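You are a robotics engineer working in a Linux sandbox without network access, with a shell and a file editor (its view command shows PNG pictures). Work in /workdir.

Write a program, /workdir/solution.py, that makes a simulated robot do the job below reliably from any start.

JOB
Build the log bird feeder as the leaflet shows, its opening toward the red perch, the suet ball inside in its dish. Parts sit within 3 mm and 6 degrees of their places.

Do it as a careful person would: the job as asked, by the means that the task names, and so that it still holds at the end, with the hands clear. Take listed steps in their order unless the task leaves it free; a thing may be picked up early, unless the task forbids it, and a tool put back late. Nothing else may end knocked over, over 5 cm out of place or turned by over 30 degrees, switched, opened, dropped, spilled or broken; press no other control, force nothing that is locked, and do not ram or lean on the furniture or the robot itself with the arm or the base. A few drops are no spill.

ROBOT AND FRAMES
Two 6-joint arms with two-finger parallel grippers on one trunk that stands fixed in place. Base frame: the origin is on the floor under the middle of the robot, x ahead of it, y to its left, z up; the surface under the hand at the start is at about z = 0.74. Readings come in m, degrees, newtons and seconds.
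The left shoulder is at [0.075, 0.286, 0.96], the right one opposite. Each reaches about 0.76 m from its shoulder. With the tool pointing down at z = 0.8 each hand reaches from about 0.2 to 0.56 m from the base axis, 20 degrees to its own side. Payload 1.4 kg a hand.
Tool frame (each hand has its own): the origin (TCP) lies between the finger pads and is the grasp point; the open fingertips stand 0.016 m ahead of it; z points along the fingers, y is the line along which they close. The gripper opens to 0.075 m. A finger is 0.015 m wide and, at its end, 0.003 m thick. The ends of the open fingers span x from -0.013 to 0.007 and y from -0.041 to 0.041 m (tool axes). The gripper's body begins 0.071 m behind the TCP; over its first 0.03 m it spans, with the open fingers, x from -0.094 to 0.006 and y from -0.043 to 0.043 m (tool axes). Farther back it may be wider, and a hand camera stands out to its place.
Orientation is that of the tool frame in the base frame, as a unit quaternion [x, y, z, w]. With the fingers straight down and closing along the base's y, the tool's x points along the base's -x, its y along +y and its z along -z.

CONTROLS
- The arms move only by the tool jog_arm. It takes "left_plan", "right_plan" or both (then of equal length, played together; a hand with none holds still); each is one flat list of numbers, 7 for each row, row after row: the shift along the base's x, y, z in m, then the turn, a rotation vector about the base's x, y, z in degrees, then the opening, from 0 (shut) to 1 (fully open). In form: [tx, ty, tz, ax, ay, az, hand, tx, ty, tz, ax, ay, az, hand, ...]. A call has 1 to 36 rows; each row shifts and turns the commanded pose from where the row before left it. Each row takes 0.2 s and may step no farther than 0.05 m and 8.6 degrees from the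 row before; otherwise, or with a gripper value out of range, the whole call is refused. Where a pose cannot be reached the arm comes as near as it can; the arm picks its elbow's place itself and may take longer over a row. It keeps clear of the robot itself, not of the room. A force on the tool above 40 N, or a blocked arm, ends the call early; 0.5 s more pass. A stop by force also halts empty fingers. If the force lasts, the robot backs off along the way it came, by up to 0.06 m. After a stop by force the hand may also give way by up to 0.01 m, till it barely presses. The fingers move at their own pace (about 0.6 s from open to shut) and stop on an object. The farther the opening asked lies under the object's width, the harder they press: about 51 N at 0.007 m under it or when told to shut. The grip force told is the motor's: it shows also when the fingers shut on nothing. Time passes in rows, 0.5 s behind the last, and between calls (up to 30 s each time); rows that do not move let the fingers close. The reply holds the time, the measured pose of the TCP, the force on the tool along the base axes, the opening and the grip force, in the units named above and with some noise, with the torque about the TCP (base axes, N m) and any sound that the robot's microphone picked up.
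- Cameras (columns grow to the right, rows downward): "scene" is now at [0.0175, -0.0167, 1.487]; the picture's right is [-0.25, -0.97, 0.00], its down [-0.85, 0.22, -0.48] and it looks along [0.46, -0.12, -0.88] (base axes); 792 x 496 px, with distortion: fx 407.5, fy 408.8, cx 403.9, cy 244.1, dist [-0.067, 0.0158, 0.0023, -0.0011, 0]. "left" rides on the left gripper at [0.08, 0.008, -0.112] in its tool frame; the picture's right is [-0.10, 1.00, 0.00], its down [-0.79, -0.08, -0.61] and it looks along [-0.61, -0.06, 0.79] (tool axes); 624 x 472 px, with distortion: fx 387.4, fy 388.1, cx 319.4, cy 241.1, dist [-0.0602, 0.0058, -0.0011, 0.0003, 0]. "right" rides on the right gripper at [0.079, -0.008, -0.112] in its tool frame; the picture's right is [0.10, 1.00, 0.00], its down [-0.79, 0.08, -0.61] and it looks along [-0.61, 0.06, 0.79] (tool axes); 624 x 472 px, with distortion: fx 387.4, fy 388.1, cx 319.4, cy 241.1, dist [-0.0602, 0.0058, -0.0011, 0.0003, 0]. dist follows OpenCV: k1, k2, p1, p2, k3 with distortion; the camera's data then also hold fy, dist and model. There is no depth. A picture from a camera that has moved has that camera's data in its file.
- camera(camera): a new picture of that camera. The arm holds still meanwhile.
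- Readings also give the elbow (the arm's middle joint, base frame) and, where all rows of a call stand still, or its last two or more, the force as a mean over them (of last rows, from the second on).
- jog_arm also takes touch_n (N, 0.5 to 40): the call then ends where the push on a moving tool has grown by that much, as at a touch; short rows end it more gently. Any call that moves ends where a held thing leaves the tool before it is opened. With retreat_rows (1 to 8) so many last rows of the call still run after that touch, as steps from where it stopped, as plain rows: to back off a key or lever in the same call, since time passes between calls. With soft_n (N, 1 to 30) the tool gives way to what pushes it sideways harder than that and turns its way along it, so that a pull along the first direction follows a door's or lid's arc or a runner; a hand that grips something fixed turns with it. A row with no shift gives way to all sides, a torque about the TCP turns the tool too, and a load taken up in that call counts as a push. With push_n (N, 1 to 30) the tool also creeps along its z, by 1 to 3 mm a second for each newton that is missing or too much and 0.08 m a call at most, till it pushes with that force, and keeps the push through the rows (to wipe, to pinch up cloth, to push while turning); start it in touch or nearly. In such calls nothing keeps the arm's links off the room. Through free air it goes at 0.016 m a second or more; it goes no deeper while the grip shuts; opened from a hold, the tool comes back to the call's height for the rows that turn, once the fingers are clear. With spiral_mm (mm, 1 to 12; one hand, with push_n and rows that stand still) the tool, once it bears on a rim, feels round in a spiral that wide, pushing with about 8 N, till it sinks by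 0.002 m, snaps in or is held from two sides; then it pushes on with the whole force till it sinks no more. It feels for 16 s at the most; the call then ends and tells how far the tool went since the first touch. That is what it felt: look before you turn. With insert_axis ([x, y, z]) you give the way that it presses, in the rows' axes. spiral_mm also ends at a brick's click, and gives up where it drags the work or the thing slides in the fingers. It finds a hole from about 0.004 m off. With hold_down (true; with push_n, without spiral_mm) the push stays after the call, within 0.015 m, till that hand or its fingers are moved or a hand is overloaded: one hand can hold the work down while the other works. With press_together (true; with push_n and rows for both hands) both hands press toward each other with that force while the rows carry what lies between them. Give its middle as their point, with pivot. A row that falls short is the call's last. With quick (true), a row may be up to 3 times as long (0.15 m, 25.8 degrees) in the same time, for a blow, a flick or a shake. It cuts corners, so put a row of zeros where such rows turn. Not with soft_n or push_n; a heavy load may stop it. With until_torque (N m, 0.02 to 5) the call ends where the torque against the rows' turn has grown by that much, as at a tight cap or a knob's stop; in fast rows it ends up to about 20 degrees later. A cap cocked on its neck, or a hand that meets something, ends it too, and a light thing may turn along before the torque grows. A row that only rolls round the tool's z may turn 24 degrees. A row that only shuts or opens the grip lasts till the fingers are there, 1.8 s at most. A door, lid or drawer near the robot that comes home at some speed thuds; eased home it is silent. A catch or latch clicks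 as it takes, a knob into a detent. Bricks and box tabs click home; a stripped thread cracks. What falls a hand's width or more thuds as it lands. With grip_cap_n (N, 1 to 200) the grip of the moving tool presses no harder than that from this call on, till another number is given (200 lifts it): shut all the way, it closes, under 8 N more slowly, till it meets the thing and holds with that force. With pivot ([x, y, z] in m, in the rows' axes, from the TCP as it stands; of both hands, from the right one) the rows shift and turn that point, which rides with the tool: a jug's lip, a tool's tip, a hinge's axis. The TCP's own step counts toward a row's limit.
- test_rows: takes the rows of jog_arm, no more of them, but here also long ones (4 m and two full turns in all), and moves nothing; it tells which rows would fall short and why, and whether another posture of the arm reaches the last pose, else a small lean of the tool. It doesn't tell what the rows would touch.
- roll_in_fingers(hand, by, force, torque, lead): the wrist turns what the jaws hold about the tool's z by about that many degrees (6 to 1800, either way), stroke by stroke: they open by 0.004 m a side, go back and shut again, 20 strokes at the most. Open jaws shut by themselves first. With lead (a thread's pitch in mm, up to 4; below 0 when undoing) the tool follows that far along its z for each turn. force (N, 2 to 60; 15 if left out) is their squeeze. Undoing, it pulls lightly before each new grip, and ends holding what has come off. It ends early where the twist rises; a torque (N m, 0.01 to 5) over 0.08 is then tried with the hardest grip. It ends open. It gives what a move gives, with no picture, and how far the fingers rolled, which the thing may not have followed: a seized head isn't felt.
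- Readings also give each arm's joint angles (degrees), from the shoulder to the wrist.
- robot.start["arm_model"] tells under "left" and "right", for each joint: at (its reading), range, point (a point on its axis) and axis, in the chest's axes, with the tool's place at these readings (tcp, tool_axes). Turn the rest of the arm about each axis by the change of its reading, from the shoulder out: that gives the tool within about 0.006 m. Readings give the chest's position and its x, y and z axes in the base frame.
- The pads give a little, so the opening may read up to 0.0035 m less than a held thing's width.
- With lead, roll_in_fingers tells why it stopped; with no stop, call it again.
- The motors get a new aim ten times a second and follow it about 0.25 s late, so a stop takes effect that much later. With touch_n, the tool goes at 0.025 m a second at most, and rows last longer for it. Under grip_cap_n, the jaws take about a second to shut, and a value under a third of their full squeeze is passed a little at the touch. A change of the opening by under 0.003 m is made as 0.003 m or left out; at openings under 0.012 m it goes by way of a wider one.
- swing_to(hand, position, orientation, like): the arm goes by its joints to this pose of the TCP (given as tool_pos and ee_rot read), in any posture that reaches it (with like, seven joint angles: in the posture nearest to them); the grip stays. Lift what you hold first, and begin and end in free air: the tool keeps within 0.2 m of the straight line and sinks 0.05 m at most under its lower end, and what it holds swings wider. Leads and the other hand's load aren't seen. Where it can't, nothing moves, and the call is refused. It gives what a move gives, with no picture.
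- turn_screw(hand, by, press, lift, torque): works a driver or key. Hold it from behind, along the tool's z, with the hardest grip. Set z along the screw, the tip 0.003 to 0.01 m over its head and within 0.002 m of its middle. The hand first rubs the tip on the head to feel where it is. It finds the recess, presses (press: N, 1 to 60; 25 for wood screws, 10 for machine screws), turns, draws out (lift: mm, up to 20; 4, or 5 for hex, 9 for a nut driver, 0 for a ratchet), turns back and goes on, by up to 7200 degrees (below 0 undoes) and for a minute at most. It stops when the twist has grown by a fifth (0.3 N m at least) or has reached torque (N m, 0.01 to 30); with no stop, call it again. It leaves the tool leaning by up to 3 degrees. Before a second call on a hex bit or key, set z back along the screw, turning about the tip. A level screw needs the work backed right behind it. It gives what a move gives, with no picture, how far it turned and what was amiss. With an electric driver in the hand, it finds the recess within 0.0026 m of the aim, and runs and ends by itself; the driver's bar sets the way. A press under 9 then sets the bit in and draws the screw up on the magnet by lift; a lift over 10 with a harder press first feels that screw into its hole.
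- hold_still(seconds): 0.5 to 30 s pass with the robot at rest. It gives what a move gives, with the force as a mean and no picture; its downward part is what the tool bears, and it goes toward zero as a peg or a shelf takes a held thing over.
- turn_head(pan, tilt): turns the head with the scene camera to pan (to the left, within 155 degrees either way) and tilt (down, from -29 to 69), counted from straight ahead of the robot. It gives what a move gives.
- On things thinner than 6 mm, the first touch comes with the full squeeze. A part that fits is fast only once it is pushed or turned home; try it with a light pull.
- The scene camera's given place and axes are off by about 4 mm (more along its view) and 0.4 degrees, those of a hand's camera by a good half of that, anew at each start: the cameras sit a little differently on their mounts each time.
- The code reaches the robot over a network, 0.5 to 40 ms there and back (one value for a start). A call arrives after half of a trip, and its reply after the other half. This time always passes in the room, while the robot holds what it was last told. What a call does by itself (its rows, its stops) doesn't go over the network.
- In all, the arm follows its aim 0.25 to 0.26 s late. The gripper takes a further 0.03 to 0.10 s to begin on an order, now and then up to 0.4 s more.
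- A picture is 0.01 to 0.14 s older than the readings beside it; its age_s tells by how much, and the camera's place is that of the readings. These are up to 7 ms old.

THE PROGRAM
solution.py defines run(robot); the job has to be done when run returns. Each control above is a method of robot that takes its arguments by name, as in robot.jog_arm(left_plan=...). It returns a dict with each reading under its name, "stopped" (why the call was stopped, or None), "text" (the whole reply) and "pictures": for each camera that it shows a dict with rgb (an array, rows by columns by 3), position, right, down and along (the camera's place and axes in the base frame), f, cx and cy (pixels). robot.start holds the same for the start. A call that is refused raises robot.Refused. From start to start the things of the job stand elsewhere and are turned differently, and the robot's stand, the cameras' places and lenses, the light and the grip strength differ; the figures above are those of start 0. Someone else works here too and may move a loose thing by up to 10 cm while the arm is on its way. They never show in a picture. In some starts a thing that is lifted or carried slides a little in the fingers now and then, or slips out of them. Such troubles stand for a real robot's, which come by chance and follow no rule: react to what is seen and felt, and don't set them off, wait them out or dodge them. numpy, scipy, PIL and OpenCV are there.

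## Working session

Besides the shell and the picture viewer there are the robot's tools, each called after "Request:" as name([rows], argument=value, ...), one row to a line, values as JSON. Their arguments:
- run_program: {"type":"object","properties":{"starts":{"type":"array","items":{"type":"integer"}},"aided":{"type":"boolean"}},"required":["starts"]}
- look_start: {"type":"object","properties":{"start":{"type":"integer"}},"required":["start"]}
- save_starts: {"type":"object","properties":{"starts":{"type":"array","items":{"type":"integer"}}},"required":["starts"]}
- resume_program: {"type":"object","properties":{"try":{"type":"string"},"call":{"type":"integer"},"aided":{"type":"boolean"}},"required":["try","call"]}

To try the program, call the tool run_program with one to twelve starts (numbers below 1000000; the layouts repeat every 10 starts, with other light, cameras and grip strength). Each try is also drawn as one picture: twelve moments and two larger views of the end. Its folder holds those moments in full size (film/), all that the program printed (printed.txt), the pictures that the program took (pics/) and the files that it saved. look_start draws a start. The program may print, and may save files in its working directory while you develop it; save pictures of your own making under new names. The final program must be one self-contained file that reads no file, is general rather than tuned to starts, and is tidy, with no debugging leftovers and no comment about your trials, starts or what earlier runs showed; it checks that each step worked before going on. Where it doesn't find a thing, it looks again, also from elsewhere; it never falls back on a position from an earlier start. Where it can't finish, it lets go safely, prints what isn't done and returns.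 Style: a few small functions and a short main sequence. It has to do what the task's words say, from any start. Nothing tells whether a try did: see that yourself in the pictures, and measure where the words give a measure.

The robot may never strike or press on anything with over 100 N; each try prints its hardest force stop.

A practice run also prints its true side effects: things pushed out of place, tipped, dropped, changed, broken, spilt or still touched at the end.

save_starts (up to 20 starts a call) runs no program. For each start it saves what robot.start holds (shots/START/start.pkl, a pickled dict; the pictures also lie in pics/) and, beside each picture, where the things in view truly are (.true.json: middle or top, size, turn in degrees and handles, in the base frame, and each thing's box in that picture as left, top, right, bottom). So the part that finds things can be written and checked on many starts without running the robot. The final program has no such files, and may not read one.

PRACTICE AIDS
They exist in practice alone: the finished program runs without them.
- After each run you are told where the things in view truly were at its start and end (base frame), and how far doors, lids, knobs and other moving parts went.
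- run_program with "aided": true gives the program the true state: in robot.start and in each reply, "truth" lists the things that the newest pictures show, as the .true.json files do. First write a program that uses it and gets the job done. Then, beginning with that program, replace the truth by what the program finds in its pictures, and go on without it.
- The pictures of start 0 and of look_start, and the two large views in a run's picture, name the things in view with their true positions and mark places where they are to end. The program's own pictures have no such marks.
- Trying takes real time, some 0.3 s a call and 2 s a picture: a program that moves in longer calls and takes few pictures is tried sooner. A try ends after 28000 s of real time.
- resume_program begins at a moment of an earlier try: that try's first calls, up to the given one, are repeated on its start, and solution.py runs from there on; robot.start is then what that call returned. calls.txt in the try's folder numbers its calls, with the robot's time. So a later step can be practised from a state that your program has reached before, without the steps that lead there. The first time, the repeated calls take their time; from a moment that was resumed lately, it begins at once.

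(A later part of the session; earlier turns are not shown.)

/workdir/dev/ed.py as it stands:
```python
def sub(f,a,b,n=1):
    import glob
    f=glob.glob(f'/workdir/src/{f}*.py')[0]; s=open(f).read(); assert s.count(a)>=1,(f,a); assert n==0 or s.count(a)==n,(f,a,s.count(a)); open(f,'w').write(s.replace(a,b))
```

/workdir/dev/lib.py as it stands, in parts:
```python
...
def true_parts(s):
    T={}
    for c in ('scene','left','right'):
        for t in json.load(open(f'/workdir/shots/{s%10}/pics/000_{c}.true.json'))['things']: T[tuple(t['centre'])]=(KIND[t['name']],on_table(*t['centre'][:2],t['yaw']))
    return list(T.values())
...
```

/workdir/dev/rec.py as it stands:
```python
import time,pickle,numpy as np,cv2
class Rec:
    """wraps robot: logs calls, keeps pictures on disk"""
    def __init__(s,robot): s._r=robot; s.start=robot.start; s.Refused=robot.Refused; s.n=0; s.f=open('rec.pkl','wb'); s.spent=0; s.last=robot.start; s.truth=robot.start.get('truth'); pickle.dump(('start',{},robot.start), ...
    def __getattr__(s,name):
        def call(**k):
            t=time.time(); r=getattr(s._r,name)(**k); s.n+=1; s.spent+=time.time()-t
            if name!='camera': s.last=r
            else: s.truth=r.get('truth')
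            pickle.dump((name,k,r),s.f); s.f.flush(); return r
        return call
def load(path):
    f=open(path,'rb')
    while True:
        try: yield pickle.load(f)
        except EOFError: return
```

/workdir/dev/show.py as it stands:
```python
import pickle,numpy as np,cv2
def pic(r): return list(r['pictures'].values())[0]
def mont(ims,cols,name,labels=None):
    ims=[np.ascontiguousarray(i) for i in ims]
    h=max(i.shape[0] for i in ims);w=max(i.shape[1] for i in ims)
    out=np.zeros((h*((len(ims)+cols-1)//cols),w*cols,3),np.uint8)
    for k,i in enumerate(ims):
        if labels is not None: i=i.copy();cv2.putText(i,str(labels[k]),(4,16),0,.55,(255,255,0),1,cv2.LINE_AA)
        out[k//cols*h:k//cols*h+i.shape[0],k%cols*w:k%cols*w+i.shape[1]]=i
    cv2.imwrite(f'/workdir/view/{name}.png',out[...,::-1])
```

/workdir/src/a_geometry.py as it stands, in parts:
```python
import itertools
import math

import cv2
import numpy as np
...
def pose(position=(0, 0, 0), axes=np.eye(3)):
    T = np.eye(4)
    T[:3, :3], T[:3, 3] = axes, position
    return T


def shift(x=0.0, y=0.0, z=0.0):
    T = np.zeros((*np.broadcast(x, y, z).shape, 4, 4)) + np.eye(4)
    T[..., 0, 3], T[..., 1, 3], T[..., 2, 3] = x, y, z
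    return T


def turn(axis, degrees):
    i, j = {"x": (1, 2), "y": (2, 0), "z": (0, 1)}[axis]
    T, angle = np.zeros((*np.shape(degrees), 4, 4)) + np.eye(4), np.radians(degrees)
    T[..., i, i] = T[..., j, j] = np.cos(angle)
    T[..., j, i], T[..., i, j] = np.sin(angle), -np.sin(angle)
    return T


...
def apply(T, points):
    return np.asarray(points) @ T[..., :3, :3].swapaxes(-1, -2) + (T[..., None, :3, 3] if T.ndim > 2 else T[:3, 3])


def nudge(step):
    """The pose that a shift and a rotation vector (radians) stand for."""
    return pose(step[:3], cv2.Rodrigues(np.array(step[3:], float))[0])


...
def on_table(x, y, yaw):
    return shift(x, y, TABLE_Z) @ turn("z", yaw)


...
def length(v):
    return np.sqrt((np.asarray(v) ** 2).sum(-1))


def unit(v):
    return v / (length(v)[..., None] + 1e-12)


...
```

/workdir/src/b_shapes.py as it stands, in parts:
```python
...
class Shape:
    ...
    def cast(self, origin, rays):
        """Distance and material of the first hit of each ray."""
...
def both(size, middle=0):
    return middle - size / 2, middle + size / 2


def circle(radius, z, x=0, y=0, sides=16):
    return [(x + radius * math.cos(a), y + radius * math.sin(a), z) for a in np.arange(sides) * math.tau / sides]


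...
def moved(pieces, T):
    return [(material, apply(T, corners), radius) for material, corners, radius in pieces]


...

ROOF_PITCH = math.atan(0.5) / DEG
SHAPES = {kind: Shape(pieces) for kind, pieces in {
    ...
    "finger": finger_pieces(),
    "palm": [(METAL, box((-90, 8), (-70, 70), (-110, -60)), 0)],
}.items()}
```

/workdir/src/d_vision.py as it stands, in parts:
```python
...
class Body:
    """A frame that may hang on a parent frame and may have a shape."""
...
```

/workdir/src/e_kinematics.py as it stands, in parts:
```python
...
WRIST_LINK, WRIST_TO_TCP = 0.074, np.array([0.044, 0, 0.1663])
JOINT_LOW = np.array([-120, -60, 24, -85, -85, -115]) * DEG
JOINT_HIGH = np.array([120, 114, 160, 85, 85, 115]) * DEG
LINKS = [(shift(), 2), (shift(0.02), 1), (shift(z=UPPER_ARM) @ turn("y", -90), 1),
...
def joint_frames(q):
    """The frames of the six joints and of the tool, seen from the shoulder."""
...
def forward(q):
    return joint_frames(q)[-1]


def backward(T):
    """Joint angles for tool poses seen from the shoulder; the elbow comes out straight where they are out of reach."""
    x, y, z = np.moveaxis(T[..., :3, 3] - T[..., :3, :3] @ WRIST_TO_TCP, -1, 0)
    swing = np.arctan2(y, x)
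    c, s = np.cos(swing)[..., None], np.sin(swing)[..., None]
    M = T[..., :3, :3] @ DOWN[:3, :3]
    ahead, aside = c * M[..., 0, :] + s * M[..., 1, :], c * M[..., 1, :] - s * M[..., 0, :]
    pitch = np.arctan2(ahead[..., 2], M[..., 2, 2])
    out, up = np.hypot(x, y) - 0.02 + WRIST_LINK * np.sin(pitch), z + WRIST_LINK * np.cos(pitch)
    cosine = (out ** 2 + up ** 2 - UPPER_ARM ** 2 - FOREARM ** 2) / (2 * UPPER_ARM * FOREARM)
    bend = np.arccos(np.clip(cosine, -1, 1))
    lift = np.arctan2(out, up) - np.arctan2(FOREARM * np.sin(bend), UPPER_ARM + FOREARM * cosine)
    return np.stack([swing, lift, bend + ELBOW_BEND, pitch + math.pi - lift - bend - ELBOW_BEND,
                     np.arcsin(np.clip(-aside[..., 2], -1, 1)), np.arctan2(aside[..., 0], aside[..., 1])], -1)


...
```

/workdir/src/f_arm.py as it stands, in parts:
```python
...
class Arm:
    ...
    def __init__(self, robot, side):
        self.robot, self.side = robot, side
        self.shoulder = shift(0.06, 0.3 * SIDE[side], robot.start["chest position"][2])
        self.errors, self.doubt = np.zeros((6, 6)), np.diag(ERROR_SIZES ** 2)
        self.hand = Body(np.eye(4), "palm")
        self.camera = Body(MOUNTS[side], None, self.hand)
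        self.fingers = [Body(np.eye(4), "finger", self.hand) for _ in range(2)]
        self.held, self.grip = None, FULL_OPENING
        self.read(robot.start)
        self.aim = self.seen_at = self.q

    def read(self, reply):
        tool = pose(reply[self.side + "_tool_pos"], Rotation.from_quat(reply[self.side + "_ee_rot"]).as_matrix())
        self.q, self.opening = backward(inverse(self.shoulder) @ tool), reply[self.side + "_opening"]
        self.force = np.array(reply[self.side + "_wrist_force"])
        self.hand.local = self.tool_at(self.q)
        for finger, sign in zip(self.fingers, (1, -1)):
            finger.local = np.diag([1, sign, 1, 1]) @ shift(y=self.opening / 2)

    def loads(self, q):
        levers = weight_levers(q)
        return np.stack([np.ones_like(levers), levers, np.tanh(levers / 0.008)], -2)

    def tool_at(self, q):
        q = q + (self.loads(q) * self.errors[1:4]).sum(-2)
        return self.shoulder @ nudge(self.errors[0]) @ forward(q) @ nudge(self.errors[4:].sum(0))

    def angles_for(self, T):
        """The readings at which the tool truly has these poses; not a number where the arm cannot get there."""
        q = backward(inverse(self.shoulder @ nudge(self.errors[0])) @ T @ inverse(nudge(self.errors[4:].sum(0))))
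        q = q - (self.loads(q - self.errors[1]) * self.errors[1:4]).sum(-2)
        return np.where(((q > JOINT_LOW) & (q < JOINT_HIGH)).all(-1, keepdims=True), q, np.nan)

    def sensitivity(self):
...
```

```bash
cd /workdir; cat runs/010_start0/out.txt | cut -c1-900
```

```text
[5 7s] hover 0.6411602526354945 [ -5.07 -10.14  10.39   1.93   2.75   2.43] [-0.01  0.45 -0.14 -0.87 -0.91 -0.94]
[7 10s] low 0.5241689964950903 [-2.49 -1.81  1.26  0.2   0.07  0.33] [ 0.05  0.22  0.19 -0.63  0.25  0.33]
[9 12s] at 0.5074537629906334 [-1.16 -1.15  0.15 -0.21 -0.03  0.03] [ 0.13  0.14  0.31 -0.92  0.26  0.47] [ 1.84 -1.38  0.2  -0.07  0.58  0.08]
[10 14s] clock: 13.9; left_tool_pos: [0.0803, 0.54, 0.9766]; left_ee_rot: [-0.678, 0.735, 0.019, 0.015]; left_wrist_force: [0.2, 3.6, 0.8]; left_mean force: [0.61, 2.99, 1.22]; left_moment: [-0.03, 0.07, 0.05]; left_opening: 0.0749; left_finger_force: 0.0; left_joint angles: [-84.9, 0.3, 0.0, 104.6, 72.4, 90.4, 0.5]; left_elbow: [0.0621, 0.321, 1.224]; right_tool_pos: [0.3299, -0.0671, 0.7712]; right_ee_rot: [-0.049, 0.97, 0.02, 0.236]; right_wrist_force: [0.2, 1.6, 7.1]; right_mean force: [0.66, 0.46, 4.8]; right_moment: [-0.14, 0.36, -0.05]; right_opening: 0.0174; right_finger_force: 51.5; right_joint angles: [44.2, 25.2, 0.0, 128.0, 4.2, 105.9, 35.3]; right_elbow: [0.1548, -0.208, 1.199]; right joints allow a turn about the tool's z of: [80.0, -160.0]; chest position: [-0.0001, -0.0001, 0.9601]; chest axes: [[1.0, 0.0, 0.0001], [0.0, 1.0, 0.0], [-0.0001, 0.0, 1.0]]; head pan, tilt: [-
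[11 15s] shut 0.497023578294648 [-0.29 -0.01 -0.03 -0.04  0.17 -0.04] [ 0.81 -0.05  1.78 -0.16 -0.31  0.04]
[13 19s] up 0.5773006837502952 [ 0.81 -0.17  0.96  0.08 -0.13  0.15] [ 1.09  0.04  1.7   0.04 -0.35 -0.01]
[15 24s] over 0.5773476269849313 [-3.52  6.63  2.74 -0.34  0.76  1.01] [ 0.76  0.01  1.74  0.01 -0.28  0.02]
[17 27s] stroke 0.12 0.56 err [-2.23  2.75 -2.47  0.32  0.54  0.7 ] lag [ 0.16  0.05  0.31 -0.81  0.12  0.39] inhand [ 0.8  -0.03  1.8  -0.09 -0.35  0.01] [-0.1 -0.1  1.3]
[19 31s] stroke 0.12 0.55 err [-0.79 -1.4   0.76 -0.15  0.11 -0.35] lag [ 0.09  0.13  0.38 -1.12  0.43  0.5 ] inhand [ 0.72  0.01  1.83 -0.   -0.34  0.02] [-0.3  0.   1.5]
[21 35s] stroke 0.12 0.56 err [ 0.57  0.13 -0.97 -0.07  0.04  0.12] lag [ 0.07 -0.09  0.49 -0.99  0.43  0.39] inhand [ 0.64 -0.01  1.85 -0.01 -0.3   0.02] [-2.1  0.   1.1]
[23 39s] stroke 0.12 0.57 err [ 3.36  0.63 -1.42  0.22 -1.08 -0.58] lag [ 0.15 -0.01  0.52 -1.05  0.31  0.62] inhand [ 3.93  0.5  -0.15 -0.   -1.34 -0.35] [-0.4 -0.6  1.5]
[25 43s] stroke 0.12 0.58 err [ 1.64 -0.58 -0.46  0.17 -0.62 -0.02] lag [ 0.14  0.21  0.21 -0.76  0.51  0.38] inhand [ 5.34  0.93 -0.99  0.44 -1.73 -0.47] [ 0.  -0.9  1.5]
[27 47s] stroke 0.12 0.57 err [ 0.39  0.28  0.24  0.16 -0.01 -0.14] lag [ 0.06  0.07  0.58 -1.11  0.52  0.58] inhand [ 5.43  0.99 -1.08  0.54 -1.87 -0.5 ] [-1.4  0.1  1.1]
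[29 50s] stroke 0.12 0.57 err [ 0.47  0.24 -0.48  0.12 -0.08  0.08] lag [ 0.12 -0.01  0.58 -1.01  0.49  0.49] inhand [ 5.64  1.08 -1.17  0.65 -1.89 -0.49] [-0.1  0.4  1.1]
[31 55s] stroke 0.05 0.58 err [-1.09  0.27 -2.33  0.25  0.66  0.1 ] lag [ 0.15 -0.12  0.48 -0.75  0.4   0.38] inhand [ 5.63  1.09 -1.08  0.8  -1.73 -0.51] [ 0.9 -0.2  2.1]
[33 61s] stroke 0.05 0.58 err [ 1.34 -0.39  0.29  0.17 -0.22 -0.12] lag [ 0.2  -0.15  0.52 -0.6   0.36  0.47] inhand [ 5.78  1.17 -1.14  0.87 -1.76 -0.5 ] [0.2 0.4 0.9]
[35 67s] stroke 0.05 0.57 err [-0.15  0.15 -0.76 -0.09  0.08  0.01] lag [ 0.22 -0.3   0.66 -0.74  0.43  0.48] inhand [ 5.79  1.17 -1.18  0.86 -1.81 -0.5 ] [-0.1 -0.6  2.2]
[37 73s] stroke 0.05 0.59 err [ 0.42 -0.74 -0.51  0.11  0.12 -0.01] lag [ 0.25 -0.43  0.73 -0.69  0.42  0.44] inhand [ 5.78  1.23 -1.09  0.97 -1.72 -0.47] [-0.1 -1.4  2.1]
[39 79s] stroke 0.05 0.60 err [-0.2   0.44 -0.26  0.19 -0.12  0.06] lag [ 0.35 -0.38  0.56 -0.52  0.24  0.4 ] inhand [ 5.86  1.27 -1.13  1.   -1.76 -0.46] [-1.6  0.2  1.5]
[41 84s] stroke 0.05 0.60 err [ 0.96 -0.13 -0.37  0.02 -0.22  0.1 ] lag [ 0.29 -0.39  0.45 -0.21  0.23  0.27] inhand [ 6.04  1.3  -1.24  1.04 -1.81 -0.49] [-0.4 -1.7  1. ]
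[43 91s] stroke 0.05 0.57 err [-1.12  0.81 -0.58  0.14  0.13  0.11] lag [ 0.28 -0.41  0.35 -0.18  0.08  0.29] inhand [ 5.84  1.26 -1.18  1.   -1.77 -0.47] [ 0.3 -0.2  1.3]
[43 91s] [ 1  1  1 -1  1  1] [  6.09  31.33 102.91  19.76  -3.55  -0.73]
[45 96s] try 0 0 0.54 err [-0.07  0.75  5.57  0.3   0.12 -0.09] lag [ 0.39 -0.12  0.61 -0.82 -0.18  0.37] inhand [ 5.97  1.27 -1.23  1.01 -1.67 -0.49] [-4.5  0.1  9. ]
[47 101s] try 0.6 0 0.55 err [-0.07  0.54  5.45 -0.4  -0.24  0.03] lag [ 0.29 -0.06  0.4  -0.55  0.13  0.23] inhand [ 5.5   1.04 -1.14  0.62 -1.77 -0.52] [-5.9 -1.1  9.9]
[49 106s] try 1.2 0 0.54 err [ 2.52 -0.12  2.69 -0.21 -0.48 -0.06] lag [ 0.42 -0.35  0.31  0.17  0.02  0.2 ] inhand [ 5.44  0.96 -1.22  0.38 -1.84 -0.53] [ 0.9 -0.4  2. ]
[51 111s] try 1.8 0 0.55 err [ 2.78 -0.93  2.95 -0.01 -0.12 -0.16] lag [ 0.37 -0.42  0.57 -0.35  0.14  0.25] inhand [ 5.54  0.96 -1.21  0.46 -1.85 -0.55] [ 0.1 -1.3  1.2]
[53 116s] try -0.6 0 0.54 err [ 2.08  0.44  3.22  0.1  -0.42  0.05] lag [ 0.35 -0.47  0.56  0.13  0.04  0.2 ] inhand [ 5.4   0.97 -1.1   0.49 -1.75 -0.51] [-1.1 -0.7  2.1]
[55 120s] try -1.2 0 0.54 err [-0.44  0.72  5.45  0.67 -0.13  0.02] lag [ 0.59 -0.14  0.52 -0.54 -0.55  0.16] inhand [ 5.58  1.01 -1.16  0.57 -1.74 -0.55] [-4.6 -0.6  7.3]
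[57 125s] try -1.8 0 0.54 err [-1.17  0.75  5.35  0.25 -0.33  0.22] lag [ 0.45 -0.11  0.38 -0.26 -0.06  0.04] inhand [ 5.5   1.05 -1.01  0.72 -1.74 -0.52] [-5.  -0.7  7.6]
[59 130s] try 0 0.6 0.53 err [ 1.88 -0.27  3.38  0.07 -0.39 -0.12] lag [ 0.48 -0.39  0.61 -0.2  -0.02  0.2 ] inhand [ 5.44  1.05 -1.05  0.66 -1.82 -0.49] [ 0.3 -0.2  2.7]
[61 134s] try 0 1.2 0.55 err [ 2.29  0.3   3.22  0.54 -0.37  0.03] lag [ 0.59 -0.28  0.32  0.17 -0.27  0.02] inhand [ 5.78  1.2  -1.1   0.91 -1.73 -0.49] [ 0.2 -0.3  2.3]
[63 140s] try 0 1.8 0.54 err [-0.43  0.82  5.44  0.26 -0.08  0.01] lag [ 0.52  0.03  0.31 -0.57 -0.12  0.07] inhand [ 5.8   1.25 -1.1   1.04 -1.75 -0.49] [-3.1 -0.6  9. ]
[65 144s] try 0 -0.6 0.55 err [ 1.69 -0.59  3.85  0.27 -0.36  0.11] lag [ 0.48 -0.25  0.47 -0.13 -0.17  0.09] inhand [ 5.85  1.28 -1.11  1.03 -1.76 -0.47] [ 0.5 -0.7  1.9]
[67 150s] try 0 -1.2 0.57 err [-0.92 -3.56 10.29 -0.25 -1.85 -0.2 ] lag [ 0.58  0.48  0.72 -1.87  0.09  0.03] inhand [ 6.76  1.34 -1.44  0.91 -3.84 -0.55] [-3.6 -0.9 17.2]
[69 155s] try 0 -1.8 0.56 err [-1.39 -4.7  10.05 -0.24 -1.9  -0.32] lag [ 0.67  0.4   0.77 -2.    0.11  0.2 ] inhand [ 7.81  1.27 -1.45  0.76 -6.08 -0.54] [-3.8 -0.3 16.7]
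[71 160s] try 0 0 0.55 err [ 1.68 -0.03  4.13  0.68 -0.59 -0.13] lag [ 0.62 -0.31  0.56 -0.22 -0.27  0.06] inhand [ 7.75  1.27 -1.17  1.11 -6.39 -0.73] [-0.7 -0.5  2.2]
[73 162s] open 0.5308174945858862 [-0.21  0.19  0.95  0.6   0.11 -0.15]
[75 163s] away 0.6204478665072602 [-0.14  0.11  1.    0.41  0.17 -0.19]
[82 172s] sill 0.0179 [5.9 2.8 5.1]
[83 174s] pull 3 [ 0.17 -1.82  0.14] [7.3 3.5 5.6]
[84 175s] pull 6 [-0.7  -2.05  0.03] [8.7 4.5 6.3]
[85 176s] pull 9 [-1.38 -0.81  0.01] [9.3 5.6 4.9]
[86 177s] pull 12 [-1.96 -0.94 -0.16] [10.2  3.7  5.6]
```

```bash
cd /workdir/dev; cat > t.py <<'E'
from lib import *
from rec import load
for i,(n,k,r) in enumerate(load('/workdir/runs/010_start0/rec.pkl')):
    if n=='camera':
        t=[x for x in r['truth'] if x['name'] in('pale cross log','feeder base') and abs(x['centre'][0]-.505)<.03 and abs(x['centre'][1]+.24)<.06]
        print(i,[(x['centre'],x['yaw'],x['tilt']) for x in t][:1],end=';')
    if r.get('stopped'): print(i,r['stopped'])
    if 'sound' in str(r.keys()): print(i,[ (k,v) for k,v in r.items() if 'sound' in k])
print([x for x in t if 'base' in x['name']])
mont([cv2.imread(f'/workdir/runs/010_start0/o_{n}.jpg')[...,::-1] for n in ('hov','open')],2,'a')
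E
python t.py
```

```text
1 [];2 [];5 [];7 [];9 [];11 [];13 [];15 [([0.511, -0.259, 0.85], -2.0, 1)];17 [([0.503, -0.263, 0.805], 1.0, 1)];19 [([0.504, -0.267, 0.808], 0.0, 0)];21 [([0.506, -0.265, 0.806], 0.0, 0)];23 [([0.505, -0.265, 0.808], 0.0, 0)];25 [([0.502, -0.267, 0.81], 0.0, 1)];27 [([0.501, -0.266, 0.81], 0.0, 2)];29 [([0.501, -0.266, 0.81], 0.0, 2)];31 [([0.5, -0.266, 0.808], 0.0, 2)];33 [([0.502, -0.267, 0.81], 0.0, 2)];35 [([0.5, -0.266, 0.809], 0.0, 2)];37 [([0.501, -0.267, 0.81], 0.0, 2)];39 [([0.5, -0.266, 0.81], 0.0, 2)];41 [([0.501, -0.266, 0.81], 0.0, 2)];43 [([0.499, -0.265, 0.81], 0.0, 2)];45 [([0.5, -0.266, 0.798], 0.0, 2)];47 [([0.501, -0.265, 0.798], 0.0, 2)];49 [([0.503, -0.266, 0.795], 0.0, 1)];51 [([0.503, -0.267, 0.795], 0.0, 2)];53 [([0.503, -0.266, 0.795], 0.0, 1)];55 [([0.5, -0.266, 0.798], 0.0, 2)];57 [([0.499, -0.265, 0.797], 1.0, 1)];59 [([0.502, -0.266, 0.795], 0.0, 1)];61 [([0.503, -0.266, 0.795], 0.0, 1)];63 [([0.5, -0.265, 0.798], 0.0, 2)];65 [([0.502, -0.267, 0.796], 0.0, 1)];67 [([0.499, -0.27, 0.803], 0.0, 1)];69 [([0.498, -0.271, 0.803], 0.0, 1)];71 [([0.502, -0.266, 0.797], 0.0, 2)];73 [([0.505, -0.265, 0.789], 0.0, 0)];75 [([0.505, -0.265, 0.789], 0.0, 0)];77 [([0.505, -0.265, 0.789], 0.0, 0)];79 [([0.505, -0.265, 0.789], 0.0, 0)];81 [([0.505, -0.265, 0.789], 0.0, 0)];[]
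```

View /workdir/view/a.png

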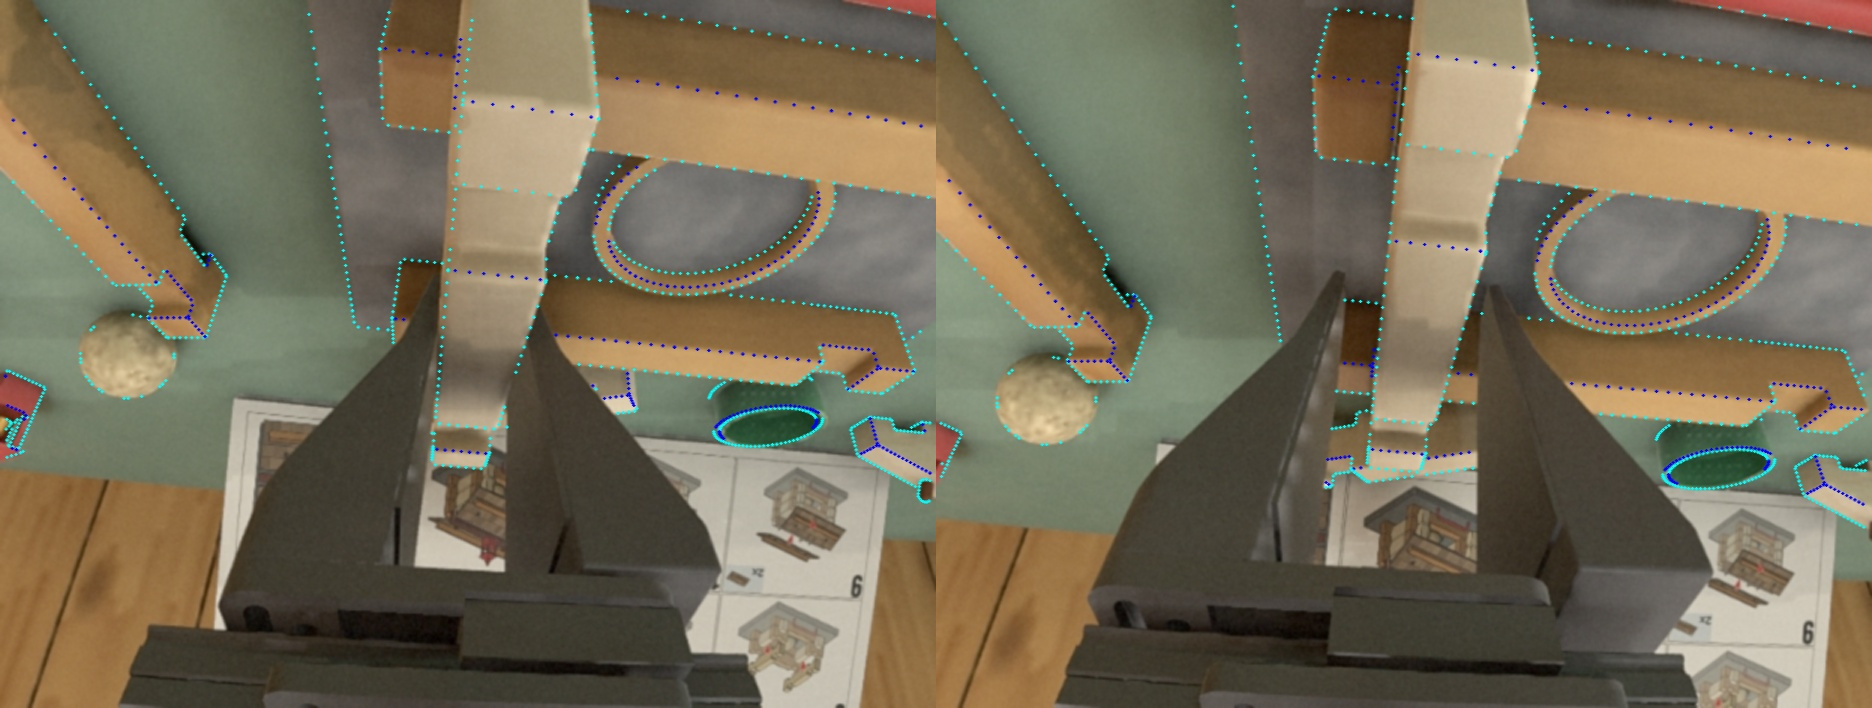

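```bash
cd /workdir
cd dev; python - <<'E'
from ed import sub
sub('a_','import itertools\n','import functools\nimport itertools\n')
sub('a_','import math\n','import math\nfrom collections import namedtuple\n')
sub('b_','''    "palm": [(METAL, box((-90, 8), (-70, 70), (-110, -60)), 0)],
''','''    "palm": palm_pieces(),
    "wrist": [(METAL, box((-35, 100), both(66), (-108, 35)), 0)],
    "forearm": [(METAL, box((-35, 0), both(90), (-35, 80)) + box([270], both(70), (25, 95)), 0)],
''')
sub('b_','''ROOF_PITCH = ''','''def palm_pieces():
    camera = moved([(METAL, box(both(22), both(38), (-24, -4)), 0)], shift(80, 0, -112) @ turn("y", -37.6))
    return [(METAL, box((-94, 8), both(90), (-101, -61)), 0), (METAL, circle(31, -100, -44, sides=8) + circle(31, -195, -44, sides=8), 0),
            (METAL, box((-20, 85), both(10), (-131, -123)), 0), *camera]


ROOF_PITCH = ''')
sub('e_','np.clip(cosine, -1, 1)','np.clip(cosine, -1, math.cos(5 * DEG))')
sub('e_','[-120, -60, 24, -85, -85, -115]','[-120, -60, 18, -86, -86, -116]')
sub('e_','[120, 114, 160, 85, 85, 115]','[120, 114, 160, 86, 86, 116]')
sub('e_','the elbow comes out straight where','the arm comes out stretched where')
sub('f_','''; not a number where the arm cannot get there."""''',''', or comes near them."""''')
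sub('f_','''        q = q - (self.loads(q - self.errors[1]) * self.errors[1:4]).sum(-2)
        return np.where(((q > JOINT_LOW) & (q < JOINT_HIGH)).all(-1, keepdims=True), q, np.nan)
''','''        return np.clip(q - (self.loads(q - self.errors[1]) * self.errors[1:4]).sum(-2), JOINT_LOW, JOINT_HIGH)
''')
sub('f_','''        q = backward(inverse(self.shoulder @ nudge(self.errors[0])) @ T @ inverse(nudge(self.errors[4:].sum(0))))
''','''        q = self.true_angles(T)
''')
sub('f_','''    def tool_at(self, q):
        q = q + (self.loads(q) * self.errors[1:4]).sum(-2)
        return self.shoulder @ nudge(self.errors[0]) @ forward(q) @ nudge(self.errors[4:].sum(0))
''','''    def links_at(self, q):
        """The true poses of forearm, wrist and tool at these readings."""
        frames = joint_frames(q + (self.loads(q) * self.errors[1:4]).sum(-2))
        return self.shoulder @ nudge(self.errors[0]) @ [frames[2], frames[3], frames[6] @ nudge(self.errors[4:].sum(0))]

    def tool_at(self, q):
        return self.links_at(q)[2]

    def true_angles(self, T):
        return backward(inverse(self.shoulder @ nudge(self.errors[0])) @ T @ inverse(nudge(self.errors[4:].sum(0))))
''')
sub('f_','''        self.hand.local = self.tool_at(self.q)
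        for finger''','''        self.forearm.local, self.wrist.local, self.hand.local = self.links_at(self.q)
        for finger''')
sub('f_','''        self.hand = Body(np.eye(4), "palm")
''','''        self.forearm, self.wrist, self.hand = (Body(np.eye(4), kind) for kind in ("forearm", "wrist", "palm"))
''')
sub('f_','''        self.held, self.grip = None, FULL_OPENING
''','''        self.bodies = [self.forearm, self.wrist, self.hand, *self.fingers]
        self.held, self.grip = None, FULL_OPENING
''')
E
cat > ../src/g_plan.py <<'E'
# ---------------------------------------------------------------- ways to hold the parts

Holds = namedtuple("Holds", "tools width cost")
PINCH = shift(0.001, 0, 0.008)
PAD = np.array(box((-5, 1, 7), [0], (2, 8, 14))) * MM
ACROSS = {"x": turn("z", 90), "y": np.eye(4), "z": turn("x", 90)}

# The axis along which the fingers close, the width there, and the box in which they may pinch (mm).
FACES = {
    "cross": [("y", 18, (-70, 0, 7), (70, 0, 25)), ("z", 32, (-28, -5, 16), (28, 5, 16))],
    "long": [("y", 18, (-90, 0, 7), (90, 0, 25)), ("z", 32, (-48, -5, 16), (48, 5, 16))],
    "stub": [("y", 18, (-25, 0, 7), (25, 0, 25)), ("x", 50, (0, -10, 3), (0, 10, 29)),
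             ("z", 32, (16, -5, 16), (21, 5, 16)), ("z", 32, (-21, -5, 16), (-16, 5, 16))],
    "gable": [("y", 18, (-70, 0, 12), (70, 0, 34)), ("z", 49, (-1, -5, 24.5), (1, 5, 24.5))],
    "ridge": [("y", 14, (-105, 0, 12), (105, 0, 24)), ("z", 30, (-50, -5, 15), (50, 5, 15))],
    "roof": [("y", 12, (-95, -13, 16), (95, -13, 21)), ("z", 6, (78, -42, 3), (100, 42, 3)),
             ("z", 6, (-100, -42, 3), (-78, 42, 3))],
    "turret": [("y", 28, (-8, 0, 24), (8, 0, 38))],
    "dish": [("y", 54, (-3, 0, 16), (3, 0, 20))],
    "ball": [("y", 40, (-1, 0, 20), (1, 0, 21))],
}


def symmetries(kind):
    count = {"roof": 1, "turret": 4, "dish": 24, "ball": 24}.get(kind, 2)
    turns = turn("z", np.arange(count) * 360 / count)
    flipped = turns @ shift(z=0.032) @ turn("x", 180)
    return np.vstack([turns, flipped]) if kind in ("cross", "long", "stub") else turns


def hold_cost(kind, tools, width):
    """Good holds are central, cover the pads, and leave the part in the camera's view and clear of the hand."""
    shape = SHAPES[kind]
    inside = shape.gaps(apply(tools, PAD).reshape(-1, 3)).min(1).reshape(len(tools), -1) < 0
    cover = np.ones(len(tools)) if kind in ("turret", "dish") else inside.mean(1)
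    x, y, z = np.moveaxis(apply(inverse(tools), shape.points[::1 + len(shape.points) // 300]) / MM, -1, 0)
    under_finger = (z < 18) & (x < 12) & (x > -12 + 0.85 * (z - 16))
    struck = (z < -50) | (under_finger & (np.abs(y) > width / MM / 2 + 1.5))
    unseen = (x - 80 > -0.14 * (z + 112)).any(1)
    lever = length((tools @ PINCH)[:, :3, 3] - shape.middle)
    return np.where(struck.any(1) | (cover < 0.3), np.inf, 4 * (1 - cover) ** 2 + (lever / 0.06) ** 2 + 0.6 * unseen)


@functools.cache
def holds_of(kind, count=2500):
    dice, found = np.random.default_rng(0), []
    for axis, width, low, high in FACES[kind]:
        tools = (dice.choice(symmetries(kind), count) @ shift(*dice.uniform(low, high, (count, 3)).T * MM) @ ACROSS[axis]
                 @ turn("y", dice.uniform(0, 360, count)) @ turn("z", dice.choice([0, 180], count)) @ inverse(PINCH))
        found.append((tools, np.full(count, width * MM), hold_cost(kind, tools, width * MM)))
    holds = Holds(*map(np.concatenate, zip(*found)))
    return cheapest(holds, holds.cost, len(holds.cost))


def cheapest(options, cost, count):
    """The possible options at a new cost; of too many, the cheaper ones and some others."""
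    order = np.argsort(cost)[:np.isfinite(cost).sum()]
    if len(order) > count:
        order = order[np.unique((np.linspace(0, 0.85, count) ** 3 * (len(order) - count)).astype(int) + np.arange(count))]
    return type(options)(*(field[order] for field in options._replace(cost=cost)))


# ---------------------------------------------------------------- room to move

def thinned(points, spacing):
    kept, room = [], np.full(len(points), np.inf)
    while room.max() > spacing:
        kept.append(points[room.argmax()])
        room = np.minimum(room, length(points - kept[-1]))
    return np.array(kept)


FINGER_POINTS = np.vstack([SHAPES["finger"].corners, thinned(SHAPES["finger"].points[SHAPES["finger"].points[:, 2] > -0.03], 0.005),
                           thinned(SHAPES["finger"].points, 0.016)])
PALM_POINTS = thinned(np.vstack([SHAPES["palm"].corners, SHAPES["palm"].points]), 0.016)


def hand_points(opening):
    finger = FINGER_POINTS + np.multiply.outer(opening / 2, [0, 1, 0])[..., None, :]
    return np.concatenate([finger, finger * [1, -1, 1], np.broadcast_to(PALM_POINTS, (*np.shape(opening), *PALM_POINTS.shape))], -2)


class Ground:
    """Height maps of the table and what stands on it, grown by three margins."""
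    CELL, CORNER, SIZE, MARGINS = 0.002, np.array([-0.4, -1.1]), np.array([750, 1100]), (0.002, 0.006, 0.014)

    def __init__(self, table, bodies):
        x, y = np.ogrid[:self.SIZE[0], :self.SIZE[1]]
        x, y = x * self.CELL + self.CORNER[0], y * self.CELL + self.CORNER[1]
        (near, right), (far, left) = table.min(0), table.max(0)
        over_table = (x > max(near, 0.16)) & (x < far) & (y > right - 0.03) & (y < left + 0.03)
        height = np.where(over_table, 0, np.where(np.hypot(x - 0.06, np.abs(y) - 0.3) < 0.47, 0.9, 2)).astype(np.float32)
        for body in bodies:
            low, patch = self.patch(body.kind, body.world.tobytes())
            window = height[low[0]:low[0] + patch.shape[0], low[1]:low[1] + patch.shape[1]]
            np.maximum(window, patch, out=window)
        self.maps = []
        for margin in self.MARGINS:
            brush = cv2.getStructuringElement(cv2.MORPH_ELLIPSE, (2 * round(margin / self.CELL) + 1,) * 2)
            self.maps.append(np.maximum(cv2.dilate(height, brush) + margin * 0.7, TABLE_Z + 0.002 + margin / 4))

    @classmethod
    def cells(cls, points):
        return np.clip((points[..., :2] - cls.CORNER) / cls.CELL + 0.5, 0, cls.SIZE - 1).astype(int)

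    @classmethod
    @functools.lru_cache(100)
    def patch(cls, kind, placing):
        T, shape = np.frombuffer(placing).reshape(4, 4), SHAPES[kind]
        cells = cls.cells(apply(T, shape.corners))
        low, high = cells.min(0), cells.max(0) + 1
        grid = np.moveaxis(np.mgrid[low[0]:high[0], low[1]:high[1]], 0, -1) * cls.CELL + cls.CORNER - T[:2, 3]
        rays = np.c_[grid.reshape(-1, 2) / 50, np.full(grid.size // 2, -1)]
        distance = shape.cast(50 * T[2, :3], rays @ T[:3, :3])[0]
        return low, (T[2, 3] + 50 - distance).reshape(grid.shape[:2])

    def depths(self, points):
        """For each margin, how deep the deepest of each set of points lies in the ground."""
        cells = self.cells(points) @ [self.SIZE[1], 1]
        return np.array([(height.take(cells) - points[..., 2]).max(-1) for height in self.maps])

    def crowding(self, points):
        tight, close, near = self.depths(points)
        return np.where(tight > 0, np.inf, 1.5 * np.clip(close / 0.006, 0, 1) + 0.4 * np.clip(near / 0.006, 0, 1))


def strain(arm, tools):
    """Grows as the arm nears full stretch or a joint's end."""
    q = arm.true_angles(tools)
    bent = np.minimum(q[..., 2], q[..., 2] - arm.errors[1, 2] + 2 * DEG) / DEG
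    room = np.minimum(q - arm.errors[1] - JOINT_LOW, JOINT_HIGH - q + arm.errors[1]) / DEG
    room[..., 2] = np.where(bent < 90, 90, room[..., 2])
    cost = (np.maximum(48 - bent, 0) / 20) ** 2 + ((np.maximum(12 - room, 0) / 8) ** 2).sum(-1)
    return np.where((bent > 20) & (room > 1).all(-1), cost, np.inf)


def effort(arm, tools, opening, ground, rise=0.035):
    """The cost of coming down into these tool poses."""
    cost = strain(arm, tools)
    for chunk in np.array_split(np.argwhere(np.isfinite(cost)), 1 + np.isfinite(cost).sum() // 2000):
        at = tuple(chunk.T)
        cost[at] = np.maximum(cost[at], strain(arm, shift(z=rise) @ tools[at])) + 1 + tools[at][:, 2, 2]
        cost[at] += ground.crowding(apply(tools[at], hand_points(np.broadcast_to(opening, cost.shape)[at])))
    return cost


def way_to(arm, goal, ground):
    """A short chain of postures that takes the arm, and what it holds, over everything to the goal."""
    points = hand_points(max(arm.grip, arm.opening))[::2]
    if arm.held:
        points = np.vstack([points, apply(arm.held.local, arm.held.shape.spots[:60])])

    def raised(q):
        high = np.r_[q[0], np.array([5, 88, 55, 0]) * DEG, q[5]]
        return np.array([q + share * (high - q) - [0, lift * DEG, 0, 0, 0, 0] for share, lift in (
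            (0, 0), (0.15, 0), (0.3, 0), (0.6, 0), (1, 0), (0, 4), (0, 9), (0, 18), (0.25, 9), (0.5, 14))])

    def cost(a, b):
        _, wrist, tool = arm.links_at(np.linspace(a, b, 16 + int(np.abs(b - a).max() * 10)))
        tight, _, near = ground.depths(np.concatenate([apply(tool, points), apply(wrist, SHAPES["wrist"].corners)], -2))
        span = length((b - a) * [1, 1, 0.7, 0.5, 0.4, 0.3])
        return span * (1 + (3000 * np.maximum(tight, 0) + 200 * np.maximum(near + 0.015, 0)).mean(0))

    ups, downs = raised(arm.aim), raised(goal)
    total = cost(arm.aim, ups)[:, None] + cost(ups[:, None], downs) + cost(downs, goal)
    i, j = np.unravel_index(total.argmin(), total.shape)
    return [ups[i]] * bool(i) + [downs[j]] * bool(j) + [goal]


# ---------------------------------------------------------------- planning a part's journey

Picks = namedtuple("Picks", "tools width cost approach opening")
Leg = namedtuple("Leg", "cost action arm hold target taker_hold", defaults=[None] * 5)
RELEASE_GAP = 0.009


def picks_of(part, arm, ground, skews=4):
    """The holds that an arm can take on a lying part, also with the fingers askew where it is far away."""
    holds, dice = holds_of(part.kind), np.random.default_rng(0)
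    placed = part.world @ holds.tools
    index = np.repeat(np.flatnonzero((placed[:, 2, 2] < -0.35) & (np.abs(placed[:, 2, 1]) < 0.6)), skews + 2)
    lean, twist = dice.uniform(-1, 1, (2, len(index))) * [[35], [50]] * (np.arange(len(index)) % (skews + 2) > 1)
    lean, twist = lean * dice.random(len(index)) ** 2, twist * dice.random(len(index)) ** 0.5 * (part.kind != "dish")
    pinches = placed[index] @ PINCH
    level = unit(np.cross(pinches[:, :3, 1], [0, 0, 1])) * lean[:, None] * DEG
    pinches[:, :3, :3] = turn("z", twist)[:, :3, :3] @ Rotation.from_rotvec(level).as_matrix() @ pinches[:, :3, :3]
    gap = dice.uniform(8, 26, len(index)) + np.hypot(lean, twist) * dice.uniform(0.3, 1, len(index))
    opening, tools = np.minimum(holds.width[index] + gap * MM, FULL_OPENING), pinches @ inverse(PINCH)
    cost = holds.cost[index] + effort(arm, tools, opening, ground) + (lean != 0) + (lean / 12) ** 2 + (twist / 18) ** 2
    return cheapest(Picks(holds.tools[index], holds.width[index], cost, inverse(part.world) @ tools, opening), cost, 300)


def seat_costs(kind, seat, arm, holds, ground):
    """For each hold the least cost of setting the part in its seat, and the part's pose for that."""
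    leans = np.array([0, -2.5, 2.5, -5, 5, -8, 8] if kind in ("long", "ridge") else [0])
    poses = (seat @ shift(z=0.007) @ turn("x", leans)[:, None] @ shift(z=-0.007) @ symmetries(kind)).reshape(-1, 4, 4)
    cost = 1.5 * effort(arm, poses[:, None] @ holds.tools, holds.width + RELEASE_GAP, ground, 0.025)
    cost += np.repeat(np.abs(leans) / 2.5, len(symmetries(kind)))[:, None]
    return cost.min(0), poses[cost.argmin(0)]


def free_places(kind, ground, count=120):
    """Upright poses for a part on bare table within easy reach, with a cost for being hemmed in."""
    dice, shape = np.random.default_rng(0), SHAPES[kind]
    x, y = dice.uniform(0.24, 0.52, 3000), np.clip(dice.normal(0, dice.choice([0.06, 0.3], 3000)), -0.55, 0.55)
    places = on_table(x, y, dice.uniform(0, 360, len(x)))
    rims = [apply(places, shape.spots * [1, 1, 0] + shape.spot_normals * [room, room, 0] + [0, 0, 0.01]) for room in (0.004, 0.025)]
    touching, hemmed = (ground.depths(rim)[2] > 0 for rim in rims)
    return places[~touching][:count], 0.5 * hemmed[~touching][:count]


def meeting_costs(arm, holds, meetings, ground):
    tools = meetings[:, None] @ holds.tools
    own_side = SIDE[arm.side] * apply(tools, [-WRIST_TO_TCP])[..., 0, 1]
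    return effort(arm, tools, holds.width, ground, 0) + (np.maximum(0.12 - own_side, 0) / 0.04) ** 2


def clash_costs(first, second):
    """Grows as two hands on one part, or on their ways to it, come close to each other."""
    points = hand_points(np.minimum(second.width + 0.025, FULL_OPENING))[:, ::2]
    points = np.concatenate([points - [0, 0, back] for back in (0, 0.03, 0.06)], 1)
    gaps = []
    for tool, width in zip(first.tools, first.width):
        seen = apply(inverse(tool) @ second.tools, points).reshape(-1, 3)
        beside = np.c_[seen[:, 0], np.maximum(np.abs(seen[:, 1]) - width / 2 - 0.008, 0.002), seen[:, 2]]
        gap = np.minimum(SHAPES["palm"].gaps(seen).min(1) - 0.008, SHAPES["finger"].gaps(beside).min(1))
        gaps.append(gap.reshape(len(points), -1).min(1))
    return np.where(np.greater(gaps, 0.005), (0.012 / np.maximum(gaps, 0.005)) ** 2, np.inf)


class Journey:
    """Chooses the next leg for a part: into its seat, onto a handier place on the table, or to the other hand."""

    def __init__(self, kind, seat, arms, ground):
        self.kind, self.seat, self.arms, self.ground = kind, seat, arms, ground

    @functools.cached_property
    def places(self):
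        return free_places(self.kind, self.ground)

    @functools.cache
    def last_holds(self, arm):
        """The holds with which an arm can seat the part; without a seat, the good ones."""
        holds = holds_of(self.kind)
        holds = cheapest(holds, holds.cost, 24000 // len(symmetries(self.kind)))
        if self.seat is None:
            return cheapest(holds, np.where(holds.tools[:, 2, 2] < -0.8, holds.cost, np.inf), 40)
        return cheapest(holds, holds.cost + seat_costs(self.kind, self.seat, arm, holds, self.ground)[0], 40)

    def table_costs(self, arm, holds):
        """The cost of each place (and each way up, for logs) with each hold."""
        places, crowding = self.places
        ways = symmetries(self.kind)[::1 + len(symmetries(self.kind)) // 6]
        cost = effort(arm, places[:, None, None] @ ways[:, None] @ holds.tools, holds.width + 0.016, self.ground)
        return cost.min(1) + crowding[:, None] + holds.cost, places[:, None] @ ways[cost.argmin(1)]

    def to_seat(self, arm, holds):
        if self.seat is None:
            return Leg(np.inf)
        cost, poses = seat_costs(self.kind, self.seat, arm, holds, self.ground)
        i = (cost + holds.cost).argmin()
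        return Leg(cost[i] + holds.cost[i], "seat", arm, one_of(holds, i), poses[i])

    @functools.cached_property
    def onward_costs(self):
        return np.hstack([self.table_costs(arm, self.last_holds(arm))[0] for arm in self.arms]).min(1, initial=25)

    def to_table(self, arm, holds):
        holds = cheapest(holds, holds.cost, 30)
        cost, poses = self.table_costs(arm, holds)
        cost += 2 + self.onward_costs[:, None]
        place, i = np.unravel_index(cost.argmin(), cost.shape)
        return Leg(cost[place, i], "table", arm, one_of(holds, i), poses[place, i])

    def to_other_hand(self, arm, holds):
        taker, dice = next(other for other in self.arms if other is not arm), np.random.default_rng(0)
        holds, wanted = cheapest(holds, holds.cost, 30), self.last_holds(taker)
        if not len(wanted.cost):
            wanted = Journey(self.kind, None, self.arms, self.ground).last_holds(taker)
            wanted = wanted._replace(cost=wanted.cost + 4 + self.onward_costs.min())
        meetings = shift(dice.uniform(0.34, 0.5, 500), 0, dice.uniform(0.9, 1.04, 500))
        meetings[:, :3, :3] = Rotation.random(500, 0).as_matrix()
        meetings = meetings @ pose(-SHAPES[self.kind].middle)
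        cost = ((meeting_costs(arm, holds, meetings, self.ground) + holds.cost)[:, :, None] + clash_costs(holds, wanted)
                + (meeting_costs(taker, wanted, meetings, self.ground) + wanted.cost)[:, None] + 6)
        meeting, i, j = np.unravel_index(cost.argmin(), cost.shape)
        return Leg(cost[meeting, i, j], "hand", arm, one_of(holds, i), meetings[meeting], one_of(wanted, j))

    def next_leg(self, options):
        """The best leg from any of these (arm, holds)."""
        best = Leg(np.inf)
        for plan, good_enough in ((self.to_seat, 5), (self.to_table, 14), (self.to_other_hand, 0)):
            legs = [plan(arm, holds) for arm, holds in options if len(holds.cost)]
            best = min([best, *legs], key=lambda leg: leg.cost)
            if best.cost < good_enough:
                break
        return best


def one_of(options, index):
    return type(options)(*(field[index] for field in options))


def in_house(x, y, z, yaw=0):
    return shift(x * MM, y * MM, z * MM) @ turn("z", yaw)


FRONT_ROOF = in_house(0, -35.75, 140.1) @ turn("x", ROOF_PITCH) @ shift(y=-0.015)

# The leaflet's steps: each part, its seat on the base (the perch is at -y) and how deep it engages (mm).
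STEPS = [
    ("dish", in_house(0, 0, 22), 6), ("ball", in_house(0, 0, 33), 8),
    ("cross", in_house(-65, 0, 33, 90), 14), ("cross", in_house(65, 0, 33, 90), 14),
    ("long", in_house(0, 45, 51), 14), ("stub", in_house(-65, -45, 51), 14), ("stub", in_house(65, -45, 51), 14),
    ("cross", in_house(-65, 0, 69, 90), 14), ("cross", in_house(65, 0, 69, 90), 14),
    ("long", in_house(0, 45, 87), 14), ("long", in_house(0, -45, 87), 14),
    ("gable", in_house(-65, 0, 105, 90), 14), ("gable", in_house(65, 0, 105, 90), 14),
    ("ridge", in_house(0, 0, 138), 16),
    ("roof", turn("z", 180) @ FRONT_ROOF, 12), ("roof", FRONT_ROOF, 12),
    ("turret", in_house(0, 0, 168), 14),
]
E
cat > plan.py <<'E'
from lib import *
class R: start=pickle.load(open('/workdir/shots/0/start.pkl','rb'))
LAY=pickle.load(open('layouts.pkl','rb'))
BY=[-.2,-.19,0,-.19,-.195,-.25,-.245,-.195,-.143,-.15]
def desc(T):
    return f"tilt{math.degrees(math.acos(-T[2,2])):.0f} lean{math.degrees(math.asin(T[2,1])):.0f}"
def world(s):
    base=Body(on_table(.505,BY[s],-90),'base'); leaf=Body(on_table(.718,BY[s]+(.113 if s==2 else 0),-90),'leaflet')
    P=[Body(T,k) for k,T in true_parts(s)]+[Body(T if s!=1 else on_table(.64,-.2,0),k) for k,T in LAY[s] if k=='ball']
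    return base,leaf,P,np.array([[.14,BY[s]-.6],[.92,BY[s]+.6]])
if __name__=='__main__':
  print(len(FINGER_POINTS),len(PALM_POINTS),{k:len(holds_of(k).cost) for k in FACES})
  for s in map(int,sys.argv[1:]):
    arms=[Arm(R,h) for h in SIDE]; base,leaf,P,table=world(s); fixed=[base,leaf]; t=time.time(); print('start',s)
    for kind,seat,depth in STEPS:
        seat=base.world@seat; txt=''; part=None; held=None
        for leg_no in range(4):
            if held is None:
                g=Ground(table,fixed+P); best=None
                for sk in (4,60):
                    cand=[(p,[(a,picks_of(p,a,g,sk)) for a in arms]) for p in ([part] if part else P) if p.kind==kind]
                    p,opt=min(cand,key=lambda c:min(h.cost.min(initial=99)+2*(a.side=='left') for a,h in c[1]))
                    if min(h.cost.min(initial=99) for a,h in opt)<4: break
                part=p
            else: opt=[held]
            leg=Journey(kind,seat,arms,Ground(table,fixed+[p for p in P if p is not part])).next_leg(opt)
            if not leg.action: txt+=f' STUCK {part.world[:2,3]} picks {[h.cost.min(initial=99) for a,h in opt]}'; break
            if held is None:
                mis=math.degrees(math.acos(min(1,leg.hold.approach[:3,1]@leg.hold.tools[:3,1])))
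                txt+=f' pick {leg.arm.side[0]} {part.world[:2,3]} c{leg.hold.cost:.1f} {desc(part.world@leg.hold.approach)} mis{mis:.0f} x{leg.hold.tools[0,3]*1e3:.0f} o{leg.hold.opening*1e3:.0f}'
            txt+=f' > {leg.action} c{leg.cost:.1f}'; part.local=leg.target; held=None
            if leg.action=='seat': txt+=f' {leg.arm.side[0]} {desc(leg.target@leg.hold.tools)} q{(leg.arm.angles_for(leg.target@leg.hold.tools)/DEG).round()[2:]}'; break
            if leg.action=='hand': held=(arms[leg.arm is arms[0]],Holds(leg.taker_hold.tools[None],np.array([leg.taker_hold.width]),np.zeros(1)))
        part.local=seat; P.remove(part); fixed.append(part)
        if len(sys.argv)==2 or leg.cost>4.5 or 'mis0' not in txt.split('>')[0] or kind=='roof': print('  ',kind,txt)
    print('   time',time.time()-t)
E
python plan.py 0
```

```text
52 88 {'cross': 3092, 'long': 2478, 'stub': 9536, 'gable': 2779, 'ridge': 1752, 'roof': 1325, 'turret': 2500, 'dish': 2500, 'ball': 2500}
start 0
   dish  pick r [ 0.65 -0.1 ] c0.7 tilt43 lean0 mis0 x7 o75 > seat c2.2 r tilt43 lean0 q[119.  -9. -23. -26.]
   ball  pick r [ 0.65 -0.42] c1.0 tilt29 lean0 mis0 x-1 o65 > seat c2.8 r tilt29 lean0 q[ 97.  24. -21. -43.]
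   cross  pick r [ 0.34 -0.08] c0.5 tilt23 lean-0 mis0 x-15 o33 > seat c0.7 r tilt23 lean-0 q[ 93.  26.  -9. -21.]
   cross  pick r [0.39 0.03] c0.5 tilt23 lean-0 mis0 x-15 o41 > seat c0.7 r tilt23 lean-0 q[104.  20.  -2.  -5.]
   long  pick r [ 0.5  -0.39] c0.7 tilt2 lean-0 mis0 x-33 o36 > seat c0.7 r tilt2 lean-0 q[  51.   69.   -2. -101.]
   stub  pick r [ 0.41 -0.56] c0.4 tilt11 lean-0 mis0 x0 o75 > seat c0.4 r tilt11 lean-0 q[ 84.  44.  -4. -21.]
   stub  pick r [ 0.5  -0.58] c0.5 tilt18 lean-0 mis0 x0 o64 > seat c0.6 r tilt18 lean-0 q[105.  26.  -2.  -5.]
   cross  pick l [0.5  0.22] c0.8 tilt42 lean-0 mis0 x-29 o43 > seat c2.6 l tilt42 lean-0 q[40. 44. 32. 44.]
   cross  pick r [ 0.65 -0.25] c3.9 tilt24 lean9 mis24 x-18 o48 > seat c4.6 r tilt22 lean-0 q[100.  28.  -2.  -5.]
   long  pick r [ 0.38 -0.45] c0.7 tilt35 lean-0 mis0 x-27 o34 > seat c1.0 r tilt35 lean-0 q[53. 70. 35. 88.]
   long  pick r [ 0.25 -0.3 ] c0.9 tilt8 lean0 mis0 x29 o34 > seat c0.9 r tilt8 lean0 q[83. 61. -7. 71.]
   gable  pick l [0.57 0.07] c0.9 tilt52 lean0 mis0 x-25 o32 > seat c1.5 l tilt52 lean0 q[53. 32. 40. 40.]
   gable  pick l [0.68 0.04] c3.8 tilt60 lean14 mis21 x-26 o59 > table c6.4 pick r [ 0.41 -0.03] c0.5 tilt18 lean0 mis0 x-15 o38 > seat c0.6 r tilt18 lean0 q[88. 43. -1. -5.]
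   ridge  pick r [ 0.53 -0.5 ] c1.1 tilt23 lean0 mis0 x-5 o26 > seat c1.2 r tilt23 lean0 q[66. 69. 22. 80.]
   roof  pick l [0.35 0.2 ] c1.5 tilt5 lean0 mis0 x10 o30 > hand c13.1 > seat c1.1 r tilt76 lean63 q[ 75.   8.  73. -59.]
   roof  pick r [ 0.55 -0.67] c1.9 tilt49 lean-0 mis0 x34 o31 > seat c2.5 r tilt54 lean-27 q[125.  24.  51.  98.]
   turret  pick r [ 0.72 -0.54] c3.1 tilt59 lean11 mis18 x2 o69 > seat c3.8 r tilt59 lean0 q[124.  -9. -15.  -9.]
   time 2.013338565826416
```

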